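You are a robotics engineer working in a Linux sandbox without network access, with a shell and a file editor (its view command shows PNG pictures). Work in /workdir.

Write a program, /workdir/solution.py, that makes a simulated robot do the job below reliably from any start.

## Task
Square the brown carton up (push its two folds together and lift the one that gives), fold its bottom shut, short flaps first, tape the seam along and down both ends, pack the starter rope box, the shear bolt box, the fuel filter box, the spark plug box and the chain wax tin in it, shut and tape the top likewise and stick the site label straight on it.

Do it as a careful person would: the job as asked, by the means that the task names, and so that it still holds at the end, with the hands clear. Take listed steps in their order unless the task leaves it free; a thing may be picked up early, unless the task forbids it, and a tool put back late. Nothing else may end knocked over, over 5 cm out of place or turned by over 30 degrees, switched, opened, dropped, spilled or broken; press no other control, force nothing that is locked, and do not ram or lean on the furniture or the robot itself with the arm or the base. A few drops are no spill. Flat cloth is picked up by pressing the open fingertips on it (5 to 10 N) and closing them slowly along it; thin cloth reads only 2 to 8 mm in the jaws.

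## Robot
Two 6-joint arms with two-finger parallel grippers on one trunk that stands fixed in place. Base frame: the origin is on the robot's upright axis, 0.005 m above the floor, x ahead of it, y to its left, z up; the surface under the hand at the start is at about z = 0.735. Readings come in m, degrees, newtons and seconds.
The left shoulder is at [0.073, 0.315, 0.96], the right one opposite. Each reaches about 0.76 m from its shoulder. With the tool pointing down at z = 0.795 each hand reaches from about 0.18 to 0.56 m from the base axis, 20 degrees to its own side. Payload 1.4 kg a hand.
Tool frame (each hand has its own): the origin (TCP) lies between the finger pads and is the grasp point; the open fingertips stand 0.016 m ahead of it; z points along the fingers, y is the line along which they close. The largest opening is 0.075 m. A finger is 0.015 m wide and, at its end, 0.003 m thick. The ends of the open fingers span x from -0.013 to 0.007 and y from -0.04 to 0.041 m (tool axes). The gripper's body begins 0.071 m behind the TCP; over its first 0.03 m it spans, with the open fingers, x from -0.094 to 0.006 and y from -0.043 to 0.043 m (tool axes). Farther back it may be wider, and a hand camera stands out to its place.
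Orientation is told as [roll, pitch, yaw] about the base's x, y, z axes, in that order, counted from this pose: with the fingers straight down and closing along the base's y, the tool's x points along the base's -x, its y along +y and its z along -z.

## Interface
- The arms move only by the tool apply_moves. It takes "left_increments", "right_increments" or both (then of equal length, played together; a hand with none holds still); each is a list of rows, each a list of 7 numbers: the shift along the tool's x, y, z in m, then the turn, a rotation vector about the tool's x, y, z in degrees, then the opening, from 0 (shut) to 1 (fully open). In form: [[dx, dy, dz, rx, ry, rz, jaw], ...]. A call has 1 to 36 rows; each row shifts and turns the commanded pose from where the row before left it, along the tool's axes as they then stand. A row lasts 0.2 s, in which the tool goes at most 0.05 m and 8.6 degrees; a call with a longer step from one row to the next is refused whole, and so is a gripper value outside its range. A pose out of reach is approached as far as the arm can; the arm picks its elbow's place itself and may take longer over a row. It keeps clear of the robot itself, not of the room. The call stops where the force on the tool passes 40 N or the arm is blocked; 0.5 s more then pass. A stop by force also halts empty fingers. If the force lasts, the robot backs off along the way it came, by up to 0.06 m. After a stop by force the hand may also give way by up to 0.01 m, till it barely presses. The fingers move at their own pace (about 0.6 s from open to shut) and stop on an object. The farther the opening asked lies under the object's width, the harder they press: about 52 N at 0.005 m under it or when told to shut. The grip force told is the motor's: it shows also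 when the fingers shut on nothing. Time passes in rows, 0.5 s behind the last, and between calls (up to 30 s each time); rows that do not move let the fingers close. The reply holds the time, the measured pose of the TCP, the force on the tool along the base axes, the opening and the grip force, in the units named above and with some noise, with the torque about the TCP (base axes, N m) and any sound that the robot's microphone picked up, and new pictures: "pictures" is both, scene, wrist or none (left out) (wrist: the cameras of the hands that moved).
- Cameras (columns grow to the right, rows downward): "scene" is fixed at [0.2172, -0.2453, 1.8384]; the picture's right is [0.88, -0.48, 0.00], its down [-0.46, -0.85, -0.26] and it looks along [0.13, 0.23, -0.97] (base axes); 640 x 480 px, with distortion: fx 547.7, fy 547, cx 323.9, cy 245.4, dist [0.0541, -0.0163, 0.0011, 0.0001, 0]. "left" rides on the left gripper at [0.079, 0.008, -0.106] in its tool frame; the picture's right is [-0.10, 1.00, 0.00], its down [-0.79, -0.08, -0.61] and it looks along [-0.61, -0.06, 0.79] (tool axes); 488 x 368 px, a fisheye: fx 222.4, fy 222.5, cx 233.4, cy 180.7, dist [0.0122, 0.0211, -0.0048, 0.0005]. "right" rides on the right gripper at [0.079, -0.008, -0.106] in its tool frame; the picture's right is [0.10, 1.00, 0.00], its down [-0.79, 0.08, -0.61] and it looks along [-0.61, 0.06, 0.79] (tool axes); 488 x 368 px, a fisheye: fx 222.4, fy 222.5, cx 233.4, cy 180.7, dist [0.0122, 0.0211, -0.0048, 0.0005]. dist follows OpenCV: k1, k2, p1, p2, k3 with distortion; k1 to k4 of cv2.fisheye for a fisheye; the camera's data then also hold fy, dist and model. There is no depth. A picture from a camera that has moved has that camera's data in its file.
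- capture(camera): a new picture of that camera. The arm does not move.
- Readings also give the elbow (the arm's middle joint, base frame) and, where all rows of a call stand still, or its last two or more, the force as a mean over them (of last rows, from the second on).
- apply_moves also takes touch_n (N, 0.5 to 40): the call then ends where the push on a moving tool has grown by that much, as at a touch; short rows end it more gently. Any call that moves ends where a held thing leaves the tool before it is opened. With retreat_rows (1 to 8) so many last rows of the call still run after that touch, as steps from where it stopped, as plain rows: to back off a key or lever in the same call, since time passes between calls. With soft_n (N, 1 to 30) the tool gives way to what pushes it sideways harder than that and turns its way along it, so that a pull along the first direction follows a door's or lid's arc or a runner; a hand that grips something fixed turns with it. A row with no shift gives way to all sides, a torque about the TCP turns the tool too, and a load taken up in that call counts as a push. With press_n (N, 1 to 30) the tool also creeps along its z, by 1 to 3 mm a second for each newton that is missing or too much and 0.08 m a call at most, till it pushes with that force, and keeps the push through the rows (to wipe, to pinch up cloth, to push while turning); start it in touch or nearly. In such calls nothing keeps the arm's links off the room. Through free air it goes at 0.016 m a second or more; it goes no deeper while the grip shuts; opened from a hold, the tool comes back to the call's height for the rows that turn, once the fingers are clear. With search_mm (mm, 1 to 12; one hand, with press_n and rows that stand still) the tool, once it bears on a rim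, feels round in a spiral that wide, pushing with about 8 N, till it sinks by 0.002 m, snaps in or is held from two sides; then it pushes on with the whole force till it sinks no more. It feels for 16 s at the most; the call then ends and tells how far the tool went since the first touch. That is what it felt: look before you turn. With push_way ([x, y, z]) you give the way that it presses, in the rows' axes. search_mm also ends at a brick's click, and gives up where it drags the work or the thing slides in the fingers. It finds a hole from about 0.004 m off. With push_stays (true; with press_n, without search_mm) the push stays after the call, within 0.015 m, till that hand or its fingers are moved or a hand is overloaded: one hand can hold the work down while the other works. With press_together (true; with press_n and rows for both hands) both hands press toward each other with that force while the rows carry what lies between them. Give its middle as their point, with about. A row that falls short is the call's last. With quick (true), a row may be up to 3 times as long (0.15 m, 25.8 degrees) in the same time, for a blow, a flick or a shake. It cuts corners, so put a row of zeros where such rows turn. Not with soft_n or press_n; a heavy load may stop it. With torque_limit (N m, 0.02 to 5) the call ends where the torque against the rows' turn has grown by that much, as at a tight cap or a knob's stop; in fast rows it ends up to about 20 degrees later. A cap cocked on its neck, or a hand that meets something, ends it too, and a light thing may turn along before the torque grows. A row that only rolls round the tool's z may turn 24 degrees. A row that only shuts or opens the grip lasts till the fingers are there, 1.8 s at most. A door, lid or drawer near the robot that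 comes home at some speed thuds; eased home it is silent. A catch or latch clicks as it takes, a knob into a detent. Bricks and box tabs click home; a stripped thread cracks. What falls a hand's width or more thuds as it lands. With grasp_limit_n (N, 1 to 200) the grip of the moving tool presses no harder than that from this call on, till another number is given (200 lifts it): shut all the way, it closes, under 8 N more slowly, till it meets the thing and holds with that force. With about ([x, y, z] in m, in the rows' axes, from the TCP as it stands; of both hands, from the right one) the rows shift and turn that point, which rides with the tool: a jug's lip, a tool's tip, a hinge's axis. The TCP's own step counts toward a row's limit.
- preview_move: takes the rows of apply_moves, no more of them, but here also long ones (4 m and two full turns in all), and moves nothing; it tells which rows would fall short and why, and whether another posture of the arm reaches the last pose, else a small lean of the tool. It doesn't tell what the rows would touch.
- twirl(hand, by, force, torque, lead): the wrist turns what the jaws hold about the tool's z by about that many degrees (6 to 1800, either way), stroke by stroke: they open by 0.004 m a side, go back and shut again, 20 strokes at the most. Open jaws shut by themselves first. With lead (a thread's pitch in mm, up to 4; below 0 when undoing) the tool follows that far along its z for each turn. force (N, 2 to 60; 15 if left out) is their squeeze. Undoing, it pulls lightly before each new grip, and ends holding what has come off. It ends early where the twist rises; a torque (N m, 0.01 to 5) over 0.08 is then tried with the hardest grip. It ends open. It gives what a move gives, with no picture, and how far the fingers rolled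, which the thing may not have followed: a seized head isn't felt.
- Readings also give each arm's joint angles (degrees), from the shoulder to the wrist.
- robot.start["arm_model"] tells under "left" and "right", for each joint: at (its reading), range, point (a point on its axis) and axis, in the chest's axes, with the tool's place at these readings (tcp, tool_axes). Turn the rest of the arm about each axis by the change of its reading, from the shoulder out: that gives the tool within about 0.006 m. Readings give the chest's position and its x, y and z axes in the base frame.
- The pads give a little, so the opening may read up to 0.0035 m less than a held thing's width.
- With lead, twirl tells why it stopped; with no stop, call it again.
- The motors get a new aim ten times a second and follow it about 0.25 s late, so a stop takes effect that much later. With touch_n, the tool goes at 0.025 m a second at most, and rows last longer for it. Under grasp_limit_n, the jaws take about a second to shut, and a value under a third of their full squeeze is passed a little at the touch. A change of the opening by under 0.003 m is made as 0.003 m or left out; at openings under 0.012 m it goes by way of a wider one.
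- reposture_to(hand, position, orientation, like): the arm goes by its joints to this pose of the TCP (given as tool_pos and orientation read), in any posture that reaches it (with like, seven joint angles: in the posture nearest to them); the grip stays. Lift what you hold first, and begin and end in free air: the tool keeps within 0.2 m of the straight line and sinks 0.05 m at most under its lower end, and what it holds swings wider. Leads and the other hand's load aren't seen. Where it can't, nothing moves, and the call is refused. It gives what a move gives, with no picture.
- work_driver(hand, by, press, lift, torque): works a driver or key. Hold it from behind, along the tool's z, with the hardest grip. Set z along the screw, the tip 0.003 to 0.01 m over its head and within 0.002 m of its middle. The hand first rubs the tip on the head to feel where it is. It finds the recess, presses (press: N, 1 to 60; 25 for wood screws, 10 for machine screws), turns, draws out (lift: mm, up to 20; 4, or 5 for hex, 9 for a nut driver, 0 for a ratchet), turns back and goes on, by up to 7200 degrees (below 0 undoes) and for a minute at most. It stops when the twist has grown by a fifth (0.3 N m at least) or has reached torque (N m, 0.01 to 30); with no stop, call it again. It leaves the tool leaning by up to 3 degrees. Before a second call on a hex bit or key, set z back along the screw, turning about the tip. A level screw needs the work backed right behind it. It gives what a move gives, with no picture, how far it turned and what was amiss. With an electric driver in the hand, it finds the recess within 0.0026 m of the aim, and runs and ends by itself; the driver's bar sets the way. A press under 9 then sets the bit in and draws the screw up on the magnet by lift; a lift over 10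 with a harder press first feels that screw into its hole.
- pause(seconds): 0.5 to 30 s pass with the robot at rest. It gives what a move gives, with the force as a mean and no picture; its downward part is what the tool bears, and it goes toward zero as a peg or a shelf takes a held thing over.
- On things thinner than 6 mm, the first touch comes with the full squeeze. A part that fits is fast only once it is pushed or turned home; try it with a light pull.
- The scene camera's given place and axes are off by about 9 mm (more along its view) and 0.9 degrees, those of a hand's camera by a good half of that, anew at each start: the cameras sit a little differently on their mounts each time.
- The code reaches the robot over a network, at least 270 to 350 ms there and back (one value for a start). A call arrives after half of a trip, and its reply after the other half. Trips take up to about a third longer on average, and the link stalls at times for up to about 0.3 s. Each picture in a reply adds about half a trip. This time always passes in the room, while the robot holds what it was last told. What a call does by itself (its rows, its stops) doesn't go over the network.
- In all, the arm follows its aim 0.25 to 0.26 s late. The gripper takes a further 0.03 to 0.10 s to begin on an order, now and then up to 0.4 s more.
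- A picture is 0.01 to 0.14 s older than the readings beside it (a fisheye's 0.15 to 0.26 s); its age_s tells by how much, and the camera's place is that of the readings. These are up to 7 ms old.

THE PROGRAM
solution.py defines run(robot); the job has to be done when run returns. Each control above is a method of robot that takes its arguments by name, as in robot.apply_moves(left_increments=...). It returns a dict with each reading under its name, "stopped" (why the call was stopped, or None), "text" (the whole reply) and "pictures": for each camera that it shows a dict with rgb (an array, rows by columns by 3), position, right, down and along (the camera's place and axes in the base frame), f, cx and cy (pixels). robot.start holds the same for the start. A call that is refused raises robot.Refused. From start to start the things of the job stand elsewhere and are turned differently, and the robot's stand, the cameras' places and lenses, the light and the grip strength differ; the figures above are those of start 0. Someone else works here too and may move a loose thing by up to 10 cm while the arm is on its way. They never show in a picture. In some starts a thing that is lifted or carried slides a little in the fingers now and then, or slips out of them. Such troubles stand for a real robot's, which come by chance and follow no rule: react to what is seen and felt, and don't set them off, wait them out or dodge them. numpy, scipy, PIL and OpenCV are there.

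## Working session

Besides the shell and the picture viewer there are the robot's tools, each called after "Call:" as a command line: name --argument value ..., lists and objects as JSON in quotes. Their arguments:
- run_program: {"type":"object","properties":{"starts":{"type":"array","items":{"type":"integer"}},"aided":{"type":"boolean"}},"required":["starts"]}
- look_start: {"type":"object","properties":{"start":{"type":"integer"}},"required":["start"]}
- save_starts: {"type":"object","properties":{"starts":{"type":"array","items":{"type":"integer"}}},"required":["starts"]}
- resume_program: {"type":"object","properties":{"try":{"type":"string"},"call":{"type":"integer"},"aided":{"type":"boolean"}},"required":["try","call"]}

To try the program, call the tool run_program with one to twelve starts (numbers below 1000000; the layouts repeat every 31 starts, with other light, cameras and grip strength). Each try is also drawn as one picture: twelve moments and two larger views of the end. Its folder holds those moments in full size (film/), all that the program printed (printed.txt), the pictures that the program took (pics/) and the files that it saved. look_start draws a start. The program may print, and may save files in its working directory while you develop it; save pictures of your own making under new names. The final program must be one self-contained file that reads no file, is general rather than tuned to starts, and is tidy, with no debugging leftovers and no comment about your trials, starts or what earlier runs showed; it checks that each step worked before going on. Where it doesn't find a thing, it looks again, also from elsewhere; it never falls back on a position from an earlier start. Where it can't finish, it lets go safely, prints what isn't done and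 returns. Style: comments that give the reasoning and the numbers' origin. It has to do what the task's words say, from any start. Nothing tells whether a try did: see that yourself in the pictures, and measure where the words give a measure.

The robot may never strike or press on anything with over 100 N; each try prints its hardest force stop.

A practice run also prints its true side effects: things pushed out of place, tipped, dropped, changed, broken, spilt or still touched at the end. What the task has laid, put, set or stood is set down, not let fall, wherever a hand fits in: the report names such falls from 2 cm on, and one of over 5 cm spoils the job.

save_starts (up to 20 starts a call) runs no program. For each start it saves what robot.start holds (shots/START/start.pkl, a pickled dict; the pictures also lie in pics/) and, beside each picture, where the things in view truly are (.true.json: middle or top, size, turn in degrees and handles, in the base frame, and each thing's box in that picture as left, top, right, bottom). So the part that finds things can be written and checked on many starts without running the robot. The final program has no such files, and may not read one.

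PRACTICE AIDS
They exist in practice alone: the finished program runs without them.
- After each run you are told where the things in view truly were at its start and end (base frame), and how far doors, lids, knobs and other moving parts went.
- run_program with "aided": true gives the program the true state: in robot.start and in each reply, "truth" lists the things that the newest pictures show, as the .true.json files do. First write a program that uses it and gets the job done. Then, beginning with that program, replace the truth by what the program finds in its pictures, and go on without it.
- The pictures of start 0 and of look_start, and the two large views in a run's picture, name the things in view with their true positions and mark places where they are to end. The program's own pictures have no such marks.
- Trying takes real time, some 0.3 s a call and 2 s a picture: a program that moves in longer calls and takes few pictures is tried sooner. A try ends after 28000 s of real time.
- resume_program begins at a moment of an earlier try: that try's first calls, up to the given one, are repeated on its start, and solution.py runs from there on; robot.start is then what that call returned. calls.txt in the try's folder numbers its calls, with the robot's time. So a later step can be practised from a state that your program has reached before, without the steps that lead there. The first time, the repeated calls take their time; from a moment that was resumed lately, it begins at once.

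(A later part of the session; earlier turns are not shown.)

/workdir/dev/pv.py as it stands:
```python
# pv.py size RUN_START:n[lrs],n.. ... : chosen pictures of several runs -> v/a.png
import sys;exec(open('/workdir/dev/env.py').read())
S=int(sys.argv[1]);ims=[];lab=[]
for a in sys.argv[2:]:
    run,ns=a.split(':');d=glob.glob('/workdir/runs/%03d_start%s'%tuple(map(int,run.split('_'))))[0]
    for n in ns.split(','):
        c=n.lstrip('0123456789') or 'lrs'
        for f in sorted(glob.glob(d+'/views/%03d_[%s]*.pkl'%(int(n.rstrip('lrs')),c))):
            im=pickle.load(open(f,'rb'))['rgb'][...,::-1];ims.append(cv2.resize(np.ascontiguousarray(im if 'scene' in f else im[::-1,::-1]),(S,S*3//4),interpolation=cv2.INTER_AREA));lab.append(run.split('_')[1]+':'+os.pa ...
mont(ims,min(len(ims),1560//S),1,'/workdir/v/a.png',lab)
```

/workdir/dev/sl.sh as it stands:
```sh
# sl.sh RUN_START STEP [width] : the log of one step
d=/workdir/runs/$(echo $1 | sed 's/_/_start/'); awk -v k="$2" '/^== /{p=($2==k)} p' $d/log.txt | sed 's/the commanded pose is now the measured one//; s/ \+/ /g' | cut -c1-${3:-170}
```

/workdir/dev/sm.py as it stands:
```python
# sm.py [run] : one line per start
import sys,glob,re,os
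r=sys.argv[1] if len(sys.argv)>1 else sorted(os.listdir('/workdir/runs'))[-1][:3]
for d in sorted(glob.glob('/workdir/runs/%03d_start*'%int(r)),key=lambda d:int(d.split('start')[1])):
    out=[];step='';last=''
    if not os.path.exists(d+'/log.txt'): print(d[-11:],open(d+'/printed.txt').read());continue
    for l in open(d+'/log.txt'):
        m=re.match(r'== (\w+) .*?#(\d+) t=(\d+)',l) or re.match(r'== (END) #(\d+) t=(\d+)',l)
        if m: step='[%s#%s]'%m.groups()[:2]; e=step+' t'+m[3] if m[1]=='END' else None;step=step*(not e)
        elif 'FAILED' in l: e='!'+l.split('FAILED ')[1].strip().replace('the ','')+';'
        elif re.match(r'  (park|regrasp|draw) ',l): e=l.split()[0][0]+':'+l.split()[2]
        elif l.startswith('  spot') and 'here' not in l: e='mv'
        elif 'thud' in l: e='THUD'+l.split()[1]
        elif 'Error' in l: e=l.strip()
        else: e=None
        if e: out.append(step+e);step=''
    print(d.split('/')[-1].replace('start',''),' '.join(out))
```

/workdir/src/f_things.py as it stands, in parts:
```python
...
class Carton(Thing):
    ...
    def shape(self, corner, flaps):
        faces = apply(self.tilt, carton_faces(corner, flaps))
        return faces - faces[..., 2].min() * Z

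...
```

Call:
run_program --starts '[107,108,109,110,112,113,115,116,117,118,120,122]' --aided true

```text
start 107: the program ran to its end; ended at 1328 s after 377 calls; force stops 0; side effects: none; picture: runs/144_start107/film.png
truly, at the start (base frame, m): brown carton middle [0.451, 0.227, 0.743], turned -67.0 degrees; starter rope box middle [0.409, 0.528, 0.754], turned -15.0 degrees; brown carton inside top [0.41, 0.209, 0.82], turned -67.0 degrees; shear bolt box middle [0.283, 0.592, 0.757], turned -103.0 degrees; fuel filter box middle [0.647, 0.272, 0.761], turned -122.0 degrees; spark plug box middle [0.365, 0.397, 0.755], turned 110.0 degrees; chain wax tin middle [0.546, -0.352, 0.759], turned 127.0 degrees; site label middle [0.54, 0.498, 0.817], turned -67.0 degrees; brown carton back bottom flap middle [0.429, 0.054, 0.752], turned to 0.0 degrees (shut 90.0, open 0.0); brown carton left bottom flap middle [0.359, 0.225, 0.75], turned to 0.0 degrees (shut 90.0, open 0.0); brown carton left wall middle [0.437, 0.259, 0.75], turned to 2.0 degrees (shut 90.0, open 0.0); brown carton front bottom flap middle [0.369, 0.192, 0.743], turned to 0.0 degrees (shut 90.0, open 0.0); brown carton left top flap middle [0.515, 0.293, 0.75], turned to 0.0 degrees (shut 90.0, open 0.0); brown carton back wall middle [0.51, 0.089, 0.752], turned to 178.0 degrees (shut 90.0, open 0.0); brown carton front top flap middle [0.532, 0.262, 0.743], turned to 0.0 degrees (shut 90.0, open 0.0); label feeder middle [0.564, 0.509, 0.779], turned -67.0 degrees
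truly, at the end (base frame, m): brown carton middle [0.47, 0.144, 0.794], turned 1.0 degrees; site label middle [0.468, 0.1, 0.846], turned -89.0 degrees; label feeder middle [0.563, 0.509, 0.779], turned -67.0 degrees
truly, parts that move: brown carton back bottom flap turns from 90 (shut) to 0 (open) degrees: 0 at the start, -7.7 to 90.5 on the way, 90 at the end; brown carton left bottom flap turns from 90 (shut) to 0 (open) degrees: 0 at the start, -0.1 to 162 on the way, 89.7 at the end; brown carton left wall turns from 90 (shut) to 0 (open) degrees: 2 at the start, 2 to 135 on the way, 91.7 at the end; brown carton front bottom flap turns from 90 (shut) to 0 (open) degrees: 0 at the start, -1.5 to 90.5 on the way, 90 at the end; brown carton left top flap turns from 90 (shut) to 0 (open) degrees: 0 at the start, 0 to 154.5 on the way, 92.3 at the end; brown carton back wall turns from 90 (shut) to 0 (open) degrees: 178 at the start, 45 to 178 on the way, 88.3 at the end; brown carton front top flap turns from 90 (shut) to 0 (open) degrees: 0 at the start, -1.3 to 90.6 on the way, 90.5 at the end; brown carton back top flap turns from 90 (shut) to 0 (open) degrees: 0 at the start, -1.6 to 90.4 on the way, 90.3 at the end

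start 108: the program ran to its end; ended at 1145 s after 333 calls; force stops 0; side effects: none; picture: runs/144_start108/film.png
truly, at the start (base frame, m): brown carton middle [0.444, 0.006, 0.75], turned -90.0 degrees; starter rope box middle [0.311, 0.406, 0.76], turned -1.0 degrees; brown carton inside top [0.399, 0.006, 0.826], turned -90.0 degrees; shear bolt box middle [0.491, 0.366, 0.763], turned -61.0 degrees; fuel filter box middle [0.382, 0.215, 0.767], turned -123.0 degrees; spark plug box middle [0.28, 0.161, 0.761], turned -91.0 degrees; chain wax tin middle [0.332, -0.509, 0.765], turned 132.0 degrees; site label middle [0.55, 0.22, 0.823], turned -90.0 degrees; brown carton back bottom flap middle [0.355, -0.144, 0.759], turned to 0.0 degrees (shut 90.0, open 0.0); brown carton right bottom flap middle [0.358, -0.179, 0.752], turned to -0.0 degrees (shut 90.0, open 0.0); brown carton front bottom flap middle [0.355, 0.006, 0.75], turned to 0.0 degrees (shut 90.0, open 0.0); brown carton back wall middle [0.443, -0.144, 0.759], turned to 178.0 degrees (shut 90.0, open 0.0); brown carton left bottom flap middle [0.359, 0.041, 0.756], turned to 0.0 degrees (shut 90.0, open 0.0); brown carton right wall middle [0.443, -0.18, 0.752], turned to 2.0 degrees (shut 90.0, open 0.0); brown carton left wall middle [0.444, 0.041, 0.756], turned to 2.0 degrees (shut 90.0, open 0.0); brown carton back top flap middle [0.532, -0.145, 0.759], turned to 0.0 degrees (shut 90.0, open 0.0)
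truly, at the end (base frame, m): brown carton middle [0.416, 0.027, 0.8], turned 14.0 degrees; site label middle [0.465, -0.008, 0.853], turned -75.0 degrees; red tape gun middle [0.467, -0.362, 0.777], turned 6.0 degrees
truly, parts that move: brown carton back bottom flap turns from 90 (shut) to 0 (open) degrees: 0 at the start, -6.8 to 90.8 on the way, 90 at the end; brown carton right bottom flap turns from 90 (shut) to 0 (open) degrees: -0 at the start, -0.1 to 160.8 on the way, 89.7 at the end; brown carton front bottom flap turns from 90 (shut) to 0 (open) degrees: 0 at the start, -1.5 to 90.9 on the way, 90 at the end; brown carton back wall turns from 90 (shut) to 0 (open) degrees: 178 at the start, 45 to 178 on the way, 89.9 at the end; brown carton left bottom flap turns from 90 (shut) to 0 (open) degrees: 0 at the start, 0 to 161.4 on the way, 89.7 at the end; brown carton right wall turns from 90 (shut) to 0 (open) degrees: 2 at the start, 2 to 135 on the way, 90.1 at the end; brown carton left wall turns from 90 (shut) to 0 (open) degrees: 2 at the start, 2 to 135 on the way, 90.1 at the end; brown carton back top flap turns from 90 (shut) to 0 (open) degrees: 0 at the start, -0.7 to 90.7 on the way, 90.6 at the end

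start 109: the program ran to its end; ended at 454 s after 144 calls; force stops 0; side effects: none; picture: runs/144_start109/film.png
truly, at the start (base frame, m): brown carton middle [0.497, 0.008, 0.748], turned -94.0 degrees; starter rope box middle [0.668, 0.324, 0.758], turned 161.0 degrees; brown carton inside top [0.453, 0.011, 0.825], turned -94.0 degrees; shear bolt box middle [0.466, 0.366, 0.761], turned 62.0 degrees; fuel filter box middle [0.513, 0.233, 0.765], turned 7.0 degrees; spark plug box middle [0.43, 0.241, 0.759], turned -104.0 degrees; chain wax tin middle [0.47, -0.524, 0.764], turned 138.0 degrees; site label middle [0.653, 0.2, 0.822], turned -113.0 degrees; brown carton back bottom flap middle [0.399, -0.135, 0.757], turned to 0.0 degrees (shut 90.0, open 0.0); brown carton front bottom flap middle [0.408, 0.014, 0.748], turned to 0.0 degrees (shut 90.0, open 0.0); brown carton right bottom flap middle [0.4, -0.171, 0.751], turned to -0.0 degrees (shut 90.0, open 0.0); brown carton left bottom flap middle [0.415, 0.049, 0.755], turned to 0.0 degrees (shut 90.0, open 0.0); brown carton back wall middle [0.487, -0.141, 0.757], turned to 178.0 degrees (shut 90.0, open 0.0); brown carton right wall middle [0.485, -0.176, 0.751], turned to 2.0 degrees (shut 90.0, open 0.0); brown carton left wall middle [0.499, 0.043, 0.755], turned to 2.0 degrees (shut 90.0, open 0.0); brown carton back top flap middle [0.576, -0.147, 0.757], turned to 0.0 degrees (shut 90.0, open 0.0)
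truly, at the end (base frame, m): brown carton middle [0.473, -0.055, 0.873], turned 180.0 degrees; starter rope box middle [0.668, 0.324, 0.758], turned 161.0 degrees; brown carton inside top [0.472, -0.131, 0.917], turned 180.0 degrees; shear bolt box middle [0.466, 0.366, 0.761], turned 62.0 degrees; fuel filter box middle [0.474, 0.483, 0.765], turned -11.0 degrees; spark plug box middle [0.43, 0.241, 0.759], turned -104.0 degrees; chain wax tin middle [0.47, -0.524, 0.764], turned 138.0 degrees; site label middle [0.653, 0.2, 0.822], turned -113.0 degrees; brown carton right wall middle [0.357, -0.131, 0.873], turned to 87.4 degrees (shut 90.0, open 0.0); brown carton right bottom flap middle [0.395, -0.132, 0.916], turned to 94.8 degrees (shut 90.0, open 0.0); brown carton back bottom flap middle [0.465, -0.177, 0.946], turned to 53.4 degrees (shut 90.0, open 0.0); brown carton back wall middle [0.465, -0.208, 0.873], turned to 92.6 degrees (shut 90.0, open 0.0); brown carton right top flap middle [0.357, -0.13, 0.788], turned to -0.0 degrees (shut 90.0, open 0.0); brown carton back top flap middle [0.465, -0.207, 0.784], turned to 1.7 degrees (shut 90.0, open 0.0); brown carton front bottom flap middle [0.473, -0.085, 0.946], turned to 53.4 degrees (shut 90.0, open 0.0); brown carton left bottom flap middle [0.543, -0.13, 0.915], turned to 96.7 degrees (shut 90.0, open 0.0)
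truly, parts that move: brown carton back bottom flap turns from 90 (shut) to 0 (open) degrees: 0 at the start, -5.9 to 90.7 on the way, 53.4 at the end; brown carton front bottom flap turns from 90 (shut) to 0 (open) degrees: 0 at the start, -1.5 to 90.7 on the way, 53.4 at the end; brown carton right bottom flap turns from 90 (shut) to 0 (open) degrees: -0 at the start, -0 to 158.9 on the way, 94.8 at the end; brown carton left bottom flap turns from 90 (shut) to 0 (open) degrees: 0 at the start, 0 to 161.8 on the way, 96.7 at the end; brown carton back wall turns from 90 (shut) to 0 (open) degrees: 178 at the start, 45 to 178 on the way, 92.6 at the end; brown carton right wall turns from 90 (shut) to 0 (open) degrees: 2 at the start, 2 to 135 on the way, 87.4 at the end; brown carton left wall turns from 90 (shut) to 0 (open) degrees: 2 at the start, 2 to 135 on the way, 87.4 at the end; brown carton back top flap turns from 90 (shut) to 0 (open) degrees: 0 at the start, 0 to 1.7 on the way, 1.7 at the end
FAIL the tape gun is nowhere to be seen

start 110: the program ran to its end; ended at 1395 s after 417 calls; force stops 0; side effects: none; picture: runs/144_start110/film.png
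truly, at the start (base frame, m): brown carton middle [0.386, 0.044, 0.735], turned -58.0 degrees; starter rope box middle [0.351, 0.402, 0.745], turned 107.0 degrees; brown carton inside top [0.348, 0.02, 0.812], turned -58.0 degrees; shear bolt box middle [0.248, 0.402, 0.748], turned 173.0 degrees; fuel filter box middle [0.374, 0.268, 0.752], turned -139.0 degrees; spark plug box middle [0.559, 0.404, 0.746], turned 85.0 degrees; chain wax tin middle [0.591, -0.493, 0.751], turned -145.0 degrees; site label middle [0.516, 0.252, 0.808], turned -85.0 degrees; brown carton left top flap middle [0.439, 0.119, 0.741], turned to 0.0 degrees (shut 90.0, open 0.0); brown carton left wall middle [0.367, 0.074, 0.741], turned to 2.0 degrees (shut 90.0, open 0.0); label feeder middle [0.541, 0.254, 0.771], turned -85.0 degrees; brown carton left bottom flap middle [0.295, 0.028, 0.741], turned to 0.0 degrees (shut 90.0, open 0.0); red tape gun middle [0.568, -0.312, 0.762], turned 24.0 degrees; brown carton front top flap middle [0.461, 0.092, 0.735], turned to 0.0 degrees (shut 90.0, open 0.0); brown carton front bottom flap middle [0.311, -0.003, 0.735], turned to 0.0 degrees (shut 90.0, open 0.0); brown carton right bottom flap middle [0.413, -0.157, 0.738], turned to -0.0 degrees (shut 90.0, open 0.0)
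truly, at the end (base frame, m): brown carton middle [0.412, 0.049, 0.786], turned 28.0 degrees; site label middle [0.464, 0.026, 0.838], turned -63.0 degrees
truly, parts that move: brown carton left top flap turns from 90 (shut) to 0 (open) degrees: 0 at the start, -5.7 to 161.4 on the way, 96.2 at the end; brown carton left wall turns from 90 (shut) to 0 (open) degrees: 2 at the start, 2 to 135 on the way, 90.3 at the end; brown carton left bottom flap turns from 90 (shut) to 0 (open) degrees: 0 at the start, 0 to 165.8 on the way, 89.7 at the end; brown carton front top flap turns from 90 (shut) to 0 (open) degrees: 0 at the start, -0.7 to 90.7 on the way, 90.7 at the end; brown carton front bottom flap turns from 90 (shut) to 0 (open) degrees: 0 at the start, -1.5 to 90.8 on the way, 90 at the end; brown carton right bottom flap turns from 90 (shut) to 0 (open) degrees: -0 at the start, -0.1 to 159.1 on the way, 89.7 at the end; brown carton back bottom flap turns from 90 (shut) to 0 (open) degrees: 0 at the start, -7 to 90.9 on the way, 90 at the end; brown carton back wall turns from 90 (shut) to 0 (open) degrees: 178 at the start, 45 to 178 on the way, 89.7 at the end
Once more, since the tape has not run from end to end in one piece.
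Once more, since a move ended early (stopped in row 19 (left hand): the held thing left the tool; the commanded pose is now the measured one).

start 112: the program ran to its end; ended at 1146 s after 332 calls; force stops 0; side effects: none; picture: runs/144_start112/film.png
truly, at the start (base frame, m): brown carton middle [0.451, -0.023, 0.745], turned -77.0 degrees; starter rope box middle [0.335, 0.308, 0.755], turned -179.0 degrees; brown carton inside top [0.407, -0.034, 0.822], turned -77.0 degrees; shear bolt box middle [0.319, 0.231, 0.758], turned -178.0 degrees; fuel filter box middle [0.379, 0.147, 0.762], turned 32.0 degrees; spark plug box middle [0.408, 0.471, 0.756], turned -130.0 degrees; chain wax tin middle [0.397, -0.584, 0.761], turned -109.0 degrees; site label middle [0.523, 0.267, 0.818], turned -91.0 degrees; red tape gun middle [0.454, -0.376, 0.772], turned -6.0 degrees; brown carton back bottom flap middle [0.399, -0.19, 0.754], turned to 0.0 degrees (shut 90.0, open 0.0); brown carton back wall middle [0.485, -0.169, 0.754], turned to 178.0 degrees (shut 90.0, open 0.0); label feeder middle [0.549, 0.266, 0.781], turned -91.0 degrees
truly, at the end (base frame, m): brown carton middle [0.423, 0.029, 0.796], turned 16.0 degrees; site label middle [0.467, -0.004, 0.848], turned -75.0 degrees; red tape gun middle [0.454, -0.374, 0.772], turned -5.0 degrees
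truly, parts that move: brown carton back bottom flap turns from 90 (shut) to 0 (open) degrees: 0 at the start, -7 to 90.5 on the way, 90 at the end; brown carton back wall turns from 90 (shut) to 0 (open) degrees: 178 at the start, 45 to 178 on the way, 87.6 at the end; brown carton back top flap turns from 90 (shut) to 0 (open) degrees: 0 at the start, -1.2 to 90.5 on the way, 90.3 at the end; brown carton front bottom flap turns from 90 (shut) to 0 (open) degrees: 0 at the start, -1.5 to 90.5 on the way, 90 at the end; brown carton left bottom flap turns from 90 (shut) to 0 (open) degrees: 0 at the start, 0 to 163.9 on the way, 89.7 at the end; brown carton left wall turns from 90 (shut) to 0 (open) degrees: 2 at the start, 2 to 135 on the way, 92.4 at the end; brown carton right bottom flap turns from 90 (shut) to 0 (open) degrees: -0 at the start, -0 to 157.1 on the way, 89.7 at the end; brown carton right wall turns from 90 (shut) to 0 (open) degrees: 2 at the start, 2 to 135 on the way, 92.4 at the end

start 113: the program ran to its end; ended at 1146 s after 336 calls; force stops 0; side effects: fuel filter box was let fall 2 cm into its place; picture: runs/144_start113/film.png
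truly, at the start (base frame, m): brown carton middle [0.407, -0.016, 0.747], turned -91.0 degrees; starter rope box middle [0.445, 0.27, 0.757], turned 92.0 degrees; brown carton inside top [0.363, -0.015, 0.823], turned -91.0 degrees; shear bolt box middle [0.314, 0.344, 0.76], turned -160.0 degrees; fuel filter box middle [0.381, 0.162, 0.764], turned -12.0 degrees; spark plug box middle [0.392, 0.389, 0.758], turned 100.0 degrees; chain wax tin middle [0.289, -0.526, 0.762], turned -5.0 degrees; site label middle [0.517, 0.196, 0.82], turned -91.0 degrees; brown carton back bottom flap middle [0.315, -0.164, 0.756], turned to 0.0 degrees (shut 90.0, open 0.0); brown carton back wall middle [0.404, -0.166, 0.756], turned to 178.0 degrees (shut 90.0, open 0.0); brown carton front bottom flap middle [0.319, -0.014, 0.747], turned to 0.0 degrees (shut 90.0, open 0.0); brown carton left bottom flap middle [0.323, 0.021, 0.753], turned to 0.0 degrees (shut 90.0, open 0.0); brown carton left wall middle [0.408, 0.019, 0.753], turned to 2.0 degrees (shut 90.0, open 0.0); label feeder middle [0.543, 0.196, 0.782], turned -91.0 degrees; brown carton back top flap middle [0.493, -0.168, 0.756], turned to 0.0 degrees (shut 90.0, open 0.0); brown carton front top flap middle [0.496, -0.018, 0.747], turned to 0.0 degrees (shut 90.0, open 0.0)
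truly, at the end (base frame, m): brown carton middle [0.408, 0.053, 0.797], turned 20.0 degrees; site label middle [0.457, 0.025, 0.85], turned -70.0 degrees; red tape gun middle [0.423, -0.385, 0.774], turned 5.0 degrees
truly, parts that move: brown carton back bottom flap turns from 90 (shut) to 0 (open) degrees: 0 at the start, -7 to 90.5 on the way, 90 at the end; brown carton back wall turns from 90 (shut) to 0 (open) degrees: 178 at the start, 45 to 178 on the way, 88.5 at the end; brown carton front bottom flap turns from 90 (shut) to 0 (open) degrees: 0 at the start, -1.5 to 90.6 on the way, 90 at the end; brown carton left bottom flap turns from 90 (shut) to 0 (open) degrees: 0 at the start, 0 to 160.9 on the way, 89.7 at the end; brown carton left wall turns from 90 (shut) to 0 (open) degrees: 2 at the start, 2 to 135 on the way, 91.5 at the end; brown carton back top flap turns from 90 (shut) to 0 (open) degrees: 0 at the start, -1.4 to 90.5 on the way, 90.4 at the end; brown carton front top flap turns from 90 (shut) to 0 (open) degrees: 0 at the start, 0 to 90.5 on the way, 90.5 at the end; brown carton left top flap turns from 90 (shut) to 0 (open) degrees: 0 at the start, 0 to 159.5 on the way, 94.8 at the end

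start 115: the program ran to its end; ended at 1176 s after 334 calls; force stops 0; side effects: none; picture: runs/144_start115/film.png
truly, at the start (base frame, m): brown carton middle [0.404, 0.123, 0.735], turned -80.0 degrees; starter rope box middle [0.397, 0.52, 0.745], turned 33.0 degrees; brown carton inside top [0.36, 0.115, 0.812], turned -80.0 degrees; shear bolt box middle [0.255, 0.499, 0.748], turned 77.0 degrees; fuel filter box middle [0.373, 0.346, 0.752], turned -56.0 degrees; spark plug box middle [0.239, 0.3, 0.746], turned 38.0 degrees; chain wax tin middle [0.385, -0.442, 0.751], turned 67.0 degrees; site label middle [0.47, 0.353, 0.809], turned -80.0 degrees; label feeder middle [0.495, 0.358, 0.771], turned -80.0 degrees; red tape gun middle [0.492, -0.236, 0.762], turned 16.0 degrees; brown carton left wall middle [0.398, 0.157, 0.742], turned to 2.0 degrees (shut 90.0, open 0.0); brown carton right bottom flap middle [0.353, -0.074, 0.738], turned to -0.0 degrees (shut 90.0, open 0.0); brown carton left bottom flap middle [0.314, 0.143, 0.742], turned to 0.0 degrees (shut 90.0, open 0.0); brown carton left top flap middle [0.481, 0.172, 0.742], turned to 0.0 degrees (shut 90.0, open 0.0); brown carton back bottom flap middle [0.343, -0.04, 0.744], turned to 0.0 degrees (shut 90.0, open 0.0); brown carton right wall middle [0.437, -0.059, 0.738], turned to 2.0 degrees (shut 90.0, open 0.0)
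truly, at the end (base frame, m): brown carton middle [0.435, 0.055, 0.786], turned 15.0 degrees; site label middle [0.446, 0.009, 0.838], turned -74.0 degrees; label feeder middle [0.495, 0.358, 0.771], turned -80.0 degrees
truly, parts that move: brown carton left wall turns from 90 (shut) to 0 (open) degrees: 2 at the start, 2 to 135 on the way, 91.2 at the end; brown carton right bottom flap turns from 90 (shut) to 0 (open) degrees: -0 at the start, -0 to 163.9 on the way, 89.7 at the end; brown carton left bottom flap turns from 90 (shut) to 0 (open) degrees: 0 at the start, 0 to 160.4 on the way, 89.7 at the end; brown carton left top flap turns from 90 (shut) to 0 (open) degrees: 0 at the start, 0 to 160.4 on the way, 95.6 at the end; brown carton back bottom flap turns from 90 (shut) to 0 (open) degrees: 0 at the start, -7.3 to 90.7 on the way, 90 at the end; brown carton right wall turns from 90 (shut) to 0 (open) degrees: 2 at the start, 2 to 135 on the way, 91.2 at the end; brown carton front top flap turns from 90 (shut) to 0 (open) degrees: 0 at the start, -0.3 to 90.5 on the way, 90.5 at the end; brown carton front bottom flap turns from 90 (shut) to 0 (open) degrees: 0 at the start, -1.5 to 90.6 on the way, 90 at the end

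start 116: the program ran to its end; ended at 1170 s after 339 calls; force stops 0; side effects: fuel filter box was let fall 2 cm into its place; picture: runs/144_start116/film.png
truly, at the start (base frame, m): brown carton middle [0.483, 0.14, 0.738], turned -73.0 degrees; starter rope box middle [0.429, 0.503, 0.748], turned -89.0 degrees; brown carton inside top [0.441, 0.127, 0.814], turned -73.0 degrees; shear bolt box middle [0.327, 0.407, 0.751], turned -21.0 degrees; fuel filter box middle [0.315, 0.534, 0.755], turned 159.0 degrees; spark plug box middle [0.45, 0.334, 0.749], turned 94.0 degrees; chain wax tin middle [0.453, -0.39, 0.753], turned 28.0 degrees; site label middle [0.569, 0.393, 0.811], turned -75.0 degrees; brown carton front bottom flap middle [0.398, 0.114, 0.738], turned to 0.0 degrees (shut 90.0, open 0.0); brown carton left bottom flap middle [0.392, 0.149, 0.744], turned to 0.0 degrees (shut 90.0, open 0.0); brown carton back bottom flap middle [0.441, -0.029, 0.747], turned to 0.0 degrees (shut 90.0, open 0.0); brown carton left wall middle [0.473, 0.173, 0.744], turned to 2.0 degrees (shut 90.0, open 0.0); brown carton back wall middle [0.526, -0.004, 0.747], turned to 178.0 degrees (shut 90.0, open 0.0); brown carton right wall middle [0.536, -0.038, 0.74], turned to 2.0 degrees (shut 90.0, open 0.0); brown carton left top flap middle [0.555, 0.198, 0.744], turned to 0.0 degrees (shut 90.0, open 0.0); brown carton front top flap middle [0.568, 0.165, 0.738], turned to 0.0 degrees (shut 90.0, open 0.0)
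truly, at the end (base frame, m): brown carton middle [0.421, 0.052, 0.788], turned 20.0 degrees; site label middle [0.471, 0.018, 0.841], turned -70.0 degrees; label feeder middle [0.593, 0.4, 0.773], turned -75.0 degrees
truly, parts that move: brown carton front bottom flap turns from 90 (shut) to 0 (open) degrees: 0 at the start, -1.5 to 90.5 on the way, 90 at the end; brown carton left bottom flap turns from 90 (shut) to 0 (open) degrees: 0 at the start, 0 to 160.3 on the way, 89.7 at the end; brown carton back bottom flap turns from 90 (shut) to 0 (open) degrees: 0 at the start, -8.2 to 90.5 on the way, 90 at the end; brown carton left wall turns from 90 (shut) to 0 (open) degrees: 2 at the start, 2 to 135 on the way, 91.8 at the end; brown carton back wall turns from 90 (shut) to 0 (open) degrees: 178 at the start, 45 to 178 on the way, 88.2 at the end; brown carton right wall turns from 90 (shut) to 0 (open) degrees: 2 at the start, 2 to 135 on the way, 91.8 at the end; brown carton left top flap turns from 90 (shut) to 0 (open) degrees: 0 at the start, -8.8 to 156 on the way, 92.8 at the end; brown carton front top flap turns from 90 (shut) to 0 (open) degrees: 0 at the start, -0.5 to 90.5 on the way, 90.5 at the end

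start 117: the program ran to its end; ended at 1192 s after 351 calls; force stops 0; side effects: none; picture: runs/144_start117/film.png
truly, at the start (base frame, m): brown carton middle [0.536, 0.08, 0.738], turned -80.0 degrees; starter rope box middle [0.526, 0.468, 0.748], turned 4.0 degrees; brown carton inside top [0.492, 0.072, 0.815], turned -80.0 degrees; shear bolt box middle [0.417, 0.456, 0.751], turned -79.0 degrees; fuel filter box middle [0.527, 0.23, 0.755], turned 7.0 degrees; spark plug box middle [0.387, 0.22, 0.749], turned -153.0 degrees; chain wax tin middle [0.555, -0.491, 0.754], turned 137.0 degrees; site label middle [0.601, 0.31, 0.811], turned -80.0 degrees; brown carton back bottom flap middle [0.474, -0.083, 0.747], turned to 0.0 degrees (shut 90.0, open 0.0); brown carton front bottom flap middle [0.448, 0.064, 0.738], turned to 0.0 degrees (shut 90.0, open 0.0); brown carton right bottom flap middle [0.484, -0.117, 0.741], turned to -0.0 degrees (shut 90.0, open 0.0); brown carton left bottom flap middle [0.446, 0.099, 0.745], turned to 0.0 degrees (shut 90.0, open 0.0); brown carton back wall middle [0.562, -0.068, 0.747], turned to 178.0 degrees (shut 90.0, open 0.0); brown carton right wall middle [0.568, -0.103, 0.741], turned to 2.0 degrees (shut 90.0, open 0.0); brown carton left wall middle [0.529, 0.114, 0.745], turned to 2.0 degrees (shut 90.0, open 0.0); brown carton back top flap middle [0.649, -0.052, 0.747], turned to 0.0 degrees (shut 90.0, open 0.0)
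truly, at the end (base frame, m): brown carton middle [0.465, 0.024, 0.789], turned 13.0 degrees; site label middle [0.472, -0.024, 0.841], turned -77.0 degrees
truly, parts that move: brown carton back bottom flap turns from 90 (shut) to 0 (open) degrees: 0 at the start, -8.1 to 90.5 on the way, 90 at the end; brown carton front bottom flap turns from 90 (shut) to 0 (open) degrees: 0 at the start, -1.5 to 90.5 on the way, 90 at the end; brown carton right bottom flap turns from 90 (shut) to 0 (open) degrees: -0 at the start, -0.7 to 159.8 on the way, 92.1 at the end; brown carton left bottom flap turns from 90 (shut) to 0 (open) degrees: 0 at the start, 0 to 160.8 on the way, 89.7 at the end; brown carton back wall turns from 90 (shut) to 0 (open) degrees: 178 at the start, 45 to 178 on the way, 88.4 at the end; brown carton right wall turns from 90 (shut) to 0 (open) degrees: 2 at the start, 2 to 135 on the way, 91.6 at the end; brown carton left wall turns from 90 (shut) to 0 (open) degrees: 2 at the start, 2 to 135 on the way, 91.6 at the end; brown carton back top flap turns from 90 (shut) to 0 (open) degrees: 0 at the start, -1.5 to 90.5 on the way, 90.4 at the end

start 118: the program ran to its end; ended at 1128 s after 336 calls; force stops 0; side effects: none; picture: runs/144_start118/film.png
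truly, at the start (base frame, m): brown carton middle [0.511, 0.018, 0.751], turned -93.0 degrees; starter rope box middle [0.446, 0.268, 0.761], turned 147.0 degrees; brown carton inside top [0.466, 0.02, 0.828], turned -93.0 degrees; shear bolt box middle [0.385, 0.442, 0.764], turned -2.0 degrees; fuel filter box middle [0.579, 0.41, 0.768], turned 22.0 degrees; spark plug box middle [0.352, 0.252, 0.762], turned 113.0 degrees; chain wax tin middle [0.388, -0.487, 0.767], turned -16.0 degrees; site label middle [0.603, 0.276, 0.824], turned -94.0 degrees; brown carton left bottom flap middle [0.428, 0.057, 0.758], turned to 0.0 degrees (shut 90.0, open 0.0); brown carton front bottom flap middle [0.422, 0.022, 0.751], turned to 0.0 degrees (shut 90.0, open 0.0); red tape gun middle [0.506, -0.342, 0.778], turned 7.0 degrees; brown carton left wall middle [0.512, 0.053, 0.758], turned to 2.0 degrees (shut 90.0, open 0.0); brown carton right bottom flap middle [0.417, -0.163, 0.754], turned to -0.0 degrees (shut 90.0, open 0.0); label feeder middle [0.629, 0.274, 0.787], turned -94.0 degrees; brown carton back bottom flap middle [0.415, -0.128, 0.76], turned to 0.0 degrees (shut 90.0, open 0.0); brown carton left top flap middle [0.597, 0.049, 0.758], turned to 0.0 degrees (shut 90.0, open 0.0)
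truly, at the end (base frame, m): brown carton middle [0.431, 0.004, 0.802], turned 14.0 degrees; site label middle [0.478, -0.032, 0.854], turned -76.0 degrees; red tape gun middle [0.513, -0.348, 0.778], turned 7.0 degrees
truly, parts that move: brown carton left bottom flap turns from 90 (shut) to 0 (open) degrees: 0 at the start, 0 to 159.5 on the way, 89.7 at the end; brown carton front bottom flap turns from 90 (shut) to 0 (open) degrees: 0 at the start, -1.5 to 90.7 on the way, 90 at the end; brown carton left wall turns from 90 (shut) to 0 (open) degrees: 2 at the start, 2 to 135 on the way, 91 at the end; brown carton right bottom flap turns from 90 (shut) to 0 (open) degrees: -0 at the start, -0.7 to 163.3 on the way, 93.7 at the end; brown carton back bottom flap turns from 90 (shut) to 0 (open) degrees: 0 at the start, -5.7 to 90.6 on the way, 90 at the end; brown carton left top flap turns from 90 (shut) to 0 (open) degrees: 0 at the start, 0 to 161.5 on the way, 96.2 at the end; brown carton back wall turns from 90 (shut) to 0 (open) degrees: 178 at the start, 45 to 178 on the way, 89 at the end; brown carton back top flap turns from 90 (shut) to 0 (open) degrees: 0 at the start, -1 to 90.7 on the way, 90.5 at the end
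Once more, since a move ended early (stopped in row 5 (left hand): the held thing left the tool; the commanded pose is now the measured one).

start 120: the program ran to its end; ended at 1287 s after 386 calls; force stops 0; side effects: none; picture: runs/144_start120/film.png
truly, at the start (base frame, m): starter rope box middle [0.53, 0.295, 0.742], turned -68.0 degrees; brown carton inside top [0.478, 0.047, 0.809], turned -84.0 degrees; shear bolt box middle [0.501, 0.492, 0.745], turned 57.0 degrees; fuel filter box middle [0.413, 0.349, 0.749], turned -27.0 degrees; spark plug box middle [0.375, 0.026, 0.743], turned 103.0 degrees; chain wax tin middle [0.483, -0.448, 0.748], turned -67.0 degrees; site label middle [0.669, 0.297, 0.805], turned -93.0 degrees; brown carton back bottom flap middle [0.449, -0.106, 0.741], turned to 0.0 degrees (shut 90.0, open 0.0); brown carton front bottom flap middle [0.434, 0.043, 0.732], turned to 0.0 degrees (shut 90.0, open 0.0); brown carton left bottom flap middle [0.434, 0.078, 0.738], turned to 0.0 degrees (shut 90.0, open 0.0); brown carton back wall middle [0.538, -0.097, 0.741], turned to 178.0 degrees (shut 90.0, open 0.0); brown carton right wall middle [0.542, -0.132, 0.734], turned to 2.0 degrees (shut 90.0, open 0.0); brown carton left wall middle [0.518, 0.087, 0.738], turned to 2.0 degrees (shut 90.0, open 0.0); brown carton back top flap middle [0.626, -0.088, 0.741], turned to 0.0 degrees (shut 90.0, open 0.0); red tape gun middle [0.55, -0.296, 0.759], turned 11.0 degrees; brown carton front top flap middle [0.61, 0.061, 0.732], turned to 0.0 degrees (shut 90.0, open 0.0)
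truly, at the end (base frame, m): brown carton middle [0.478, -0.017, 0.783], turned 8.0 degrees; site label middle [0.48, -0.065, 0.835], turned -83.0 degrees
truly, parts that move: brown carton back bottom flap turns from 90 (shut) to 0 (open) degrees: 0 at the start, -11.7 to 90.5 on the way, 90 at the end; brown carton front bottom flap turns from 90 (shut) to 0 (open) degrees: 0 at the start, -1.5 to 90.5 on the way, 90 at the end; brown carton left bottom flap turns from 90 (shut) to 0 (open) degrees: 0 at the start, 0 to 160.7 on the way, 89.7 at the end; brown carton back wall turns from 90 (shut) to 0 (open) degrees: 178 at the start, 45 to 178 on the way, 87.6 at the end; brown carton right wall turns from 90 (shut) to 0 (open) degrees: 2 at the start, 2 to 135 on the way, 92.4 at the end; brown carton left wall turns from 90 (shut) to 0 (open) degrees: 2 at the start, 2 to 135 on the way, 92.4 at the end; brown carton back top flap turns from 90 (shut) to 0 (open) degrees: 0 at the start, -0.1 to 90.4 on the way, 90.3 at the end; brown carton front top flap turns from 90 (shut) to 0 (open) degrees: 0 at the start, -0.7 to 90.5 on the way, 90.4 at the end
Once more, since the grasp missed the chain wax tin.
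Once more, since the chain wax tin is not where the hands expect it.
Once more, since a move ended early (stopped in row 1 (right hand): the held thing left the tool; the commanded pose is now the measured one).

start 122: the program ran to its end; ended at 1151 s after 324 calls; force stops 0; side effects: fuel filter box was let fall 2 cm into its place; picture: runs/144_start122/film.png
truly, at the start (base frame, m): brown carton middle [0.372, -0.087, 0.747], turned -88.0 degrees; starter rope box middle [0.488, 0.338, 0.757], turned -155.0 degrees; brown carton inside top [0.327, -0.088, 0.824], turned -88.0 degrees; shear bolt box middle [0.358, 0.243, 0.76], turned -155.0 degrees; fuel filter box middle [0.391, 0.119, 0.764], turned -26.0 degrees; spark plug box middle [0.298, 0.126, 0.758], turned -99.0 degrees; chain wax tin middle [0.219, -0.616, 0.763], turned -48.0 degrees; site label middle [0.538, 0.153, 0.821], turned -97.0 degrees; brown carton back wall middle [0.376, -0.236, 0.756], turned to 178.0 degrees (shut 90.0, open 0.0); brown carton back bottom flap middle [0.288, -0.239, 0.756], turned to 0.0 degrees (shut 90.0, open 0.0); brown carton back top flap middle [0.465, -0.234, 0.756], turned to 0.0 degrees (shut 90.0, open 0.0); brown carton left wall middle [0.371, -0.052, 0.754], turned to 2.0 degrees (shut 90.0, open 0.0); brown carton front bottom flap middle [0.283, -0.089, 0.747], turned to 0.0 degrees (shut 90.0, open 0.0); brown carton front top flap middle [0.461, -0.084, 0.747], turned to 0.0 degrees (shut 90.0, open 0.0); brown carton left bottom flap middle [0.286, -0.054, 0.754], turned to 0.0 degrees (shut 90.0, open 0.0); brown carton left top flap middle [0.456, -0.049, 0.754], turned to 0.0 degrees (shut 90.0, open 0.0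)
truly, at the end (base frame, m): brown carton middle [0.414, 0.027, 0.798], turned 21.0 degrees; site label middle [0.464, 0.0, 0.85], turned -69.0 degrees; red tape gun middle [0.411, -0.504, 0.774], turned -4.0 degrees
truly, parts that move: brown carton back wall turns from 90 (shut) to 0 (open) degrees: 178 at the start, 45 to 178 on the way, 88.2 at the end; brown carton back bottom flap turns from 90 (shut) to 0 (open) degrees: 0 at the start, -6.1 to 90.6 on the way, 90 at the end; brown carton back top flap turns from 90 (shut) to 0 (open) degrees: 0 at the start, -1.2 to 90.6 on the way, 90.5 at the end; brown carton left wall turns from 90 (shut) to 0 (open) degrees: 2 at the start, 2 to 135 on the way, 91.8 at the end; brown carton front bottom flap turns from 90 (shut) to 0 (open) degrees: 0 at the start, -1.5 to 90.5 on the way, 90 at the end; brown carton front top flap turns from 90 (shut) to 0 (open) degrees: 0 at the start, -0.9 to 90.5 on the way, 90.4 at the end; brown carton left bottom flap turns from 90 (shut) to 0 (open) degrees: 0 at the start, 0 to 164.1 on the way, 89.7 at the end; brown carton left top flap turns from 90 (shut) to 0 (open) degrees: 0 at the start, 0 to 164.1 on the way, 98.1 at the end
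```

```bash
cd /workdir; python3 dev/sm.py 144 | cut -c1-260; sh dev/sl.sh 144_109 5 150 | head -24; grep "gun" runs/144_start109/log.txt | head -3 | cut -c1-200
```

```text
144_107 [1#18]p:plug p:gun [4#80]mv p:gun [8#157]mv [10#191]mv r:filter [12#235]mv [14#277]mv [16#324]mv [END#377] t1328
144_108 [1#18]p:filter p:plug [4#84]mv [8#151]mv [14#246]mv [END#333] t1145
144_109 [1#18]p:filter p:gun [4#83]mv [5#105]THUD#116 !#118 a move ended early (stopped in row 19 (right hand): held thing left tool; commanded pose is now measured one); !#143 tape gun is nowhere to be seen;
144_110 [1#18]p:filter p:gun [4#84]mv [5#106]!#132 tape has not run from end to end in one piece; mv [8#187]mv [11#236]THUD#244 !#246 a move ended early (stopped in row 19 (left hand): held thing left tool; commanded pose is now measured one); r:plug [14#328]m
144_112 [1#18]p:filter p:gun [4#80]mv [8#147]mv [14#242]mv [END#332] t1146
144_113 [1#18]p:filter [4#74]mv [8#141]mv [10#177]mv [14#248]mv [END#336] t1146
144_115 [1#18]p:gun [4#74]mv [8#142]mv [10#176]r:filter [14#246]mv [END#334] t1176
144_116 [1#18]p:plug p:gun [4#80]mv mv [8#156]mv [14#252]mv [END#339] t1170
144_117 [1#18]p:filter [4#74]mv [8#142]mv [10#178]mv p:plug [12#222]mv [14#264]mv [END#351] t1192
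144_118 [1#18]p:plug [4#75]mv [8#142]mv [11#189]!#197 a move ended early (stopped in row 5 (left hand): held thing left tool; commanded pose is now measured one); [14#248]mv [END#336] t1127
144_120 [1#18]p:plug p:gun [4#81]mv [7#134]p:gun [8#161]mv [10#196]mv [12#231]mv !#245 grasp missed chain wax tin; !#249 chain wax tin is not where hands expect it; !#260 a move ended early (stopped in row 1 (right hand): held thing left tool; commanded pose i
144_122 [1#18]p:filter [4#70]mv [8#137]mv [14#237]mv [END#324] t1151
== 5 tape the bottom #105 t=355 cpu=39
 fit #107 tape gun [ 0.7 -0.368] [-6] m0.82 558 d[ 0 -1 0] 
 take tape gun |r e[0 1 0] 0d F[-3 0 1] g21
 fit #113 carton [ 0.462 -0.121] [-180 87 56 93 54 99] m0.76 1020 d[ 3 1 -1] bbf=52 fbf=52 lbf=96 lw=87 rbf=94 brown=[0.466, -0.045] -179
 gauge #114 tape gun [2.035 1.619 0.769] 0.8577 220.7 False
 shut (12, 48, 8) |l e[-5 -1 2] 1d F[ 0 0 22] g34 bbf=90 fbf=90 lbf=96 rbf=96 brown=[0.464, -0.045] 179
 !! #116 {'stopped': 'stopped in row 19 (right hand): the held thing left the tool; ', 'heard': 'thud'} |l e[ 6 -10 16] 4d F[ 2 -1 6] g34 |r e[ 32 95 
 FAILED #118 a move ended early (stopped in row 19 (right hand): the held thing left the tool; )
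 fit #121 tape gun NO [ 0.612 -0.118] [2] m0.00 39 d[0 0 0] 
 fit #121 tape gun NO [0.411 0.382] [-13] m0.20 625 d[-201 499 -16] 
 fit #125 tape gun NO [ 0.612 -0.118] [2] m0.00 231 d[0 0 0] 
 fit #125 tape gun NO [ 0.33 -0.08] [-50] m0.00 209 d[-282 38 -52] 
 fit #127 tape gun NO [ 0.612 -0.118] [2] m0.00 0 d[0 0 0] 
 fit #127 tape gun NO [0.428 0.234] [37] m0.31 329 d[-184 352 34] 
 fit #143 tape gun NO [ 0.705 -0.143] [-6] m0.09 1365 d[ 93 -25 -8] 
 fit #143 tape gun NO [ 0.705 -0.143] [-6] m0.09 1365 d[ 93 -25 -8] 
 FAILED #143 the tape gun is nowhere to be seen
find:1440 <- search:1538 <- recover:1532 <- persist:1519 <- run:2803
 > fail #144 t=454 |l e[-1 -2 1] 0d F[1 0 1] g34 |r e[-1 1 0] 0d F[ 0 -1 1] g0 bbf=53 fbf=53 lbf=96 rbf=94 brown=[0.473, -0.055] 180
  park tape gun
  fit #30 tape gun  [ 0.502 -0.356] [2] m0.77 590 d[1 1 0] 
  take tape gun |r e[-3  2 -4] 0d F[-1  0  2] g21
```

```bash
cd /workdir && python3 dev/pv.py 390 144_109:121,125,127,137,139,141,143 && python3 - <<'E'
import cv2,glob
a=cv2.imread('/workdir/v/a.png');f=cv2.imread('/workdir/runs/144_start109/film.png');print(f.shape)
h=f.shape[0];f=f[int(h*.6):];f=cv2.resize(f,(a.shape[1],int(f.shape[0]*a.shape[1]/f.shape[1])))
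cv2.imwrite('/workdir/v/a.png',cv2.vconcat([a,f]))
E
for r in 113 116 122 112; do sh dev/sl.sh 144_$r 10 200 | grep -v "fit #" | tail -4; done
```

```text
(1000, 1280, 3)
 take fuel filter box |l e[-3 0 -2] 0d F[0 0 0] g39
 gauge #195 fuel filter box [-1.294 2.067 0.87 ] 1 177.7 False
 down |l e[ 3 -6 12] 2d F[-4 3 2] g39
rope[ 9 41 14] y0 t3; bolt[ 0 39 40] y-1 t3; filter[ 13 -48 21] y-2 t3; 0.47722206
 take fuel filter box |l e[-3 -1 -1] 0d F[0 0 1] g39
 gauge #201 fuel filter box [-2.119 2.595 0.445] 1 179.4 False
 down |l e[ 7 -5 13] 3d F[ 1 -1 2] g39
rope[ 8 43 18] y-1 t3; bolt[ 0 40 44] y-1 t3; filter[ 12 -44 25] y-2 t3; 0.52411294
 down again |l e[13 -8 15] 4d F[0 0 2] g39
 down again |l e[14 -8 15] 4d F[0 1 4] g39
 down again |l e[11 -7 15] 3d F[-5 2 2] g39
rope[ 3 43 19] y1 t0; bolt[-1 43 46] y0 t0; filter[ 0 -38 26] y0 t0; 0.56522584
 take fuel filter box |l e[-1 -1 2] 0d F[ 0 -1 1] g39
 gauge #191 fuel filter box [-0.369 0.958 0.488] 1 182 False
 down |l e[-1 -3 2] 0d F[ 2 -3 0] g39
rope[ 6 46 18] y-1 t0; bolt[ 0 45 45] y0 t0; filter[ 9 -47 23] y1 t3; 0.5710216
```

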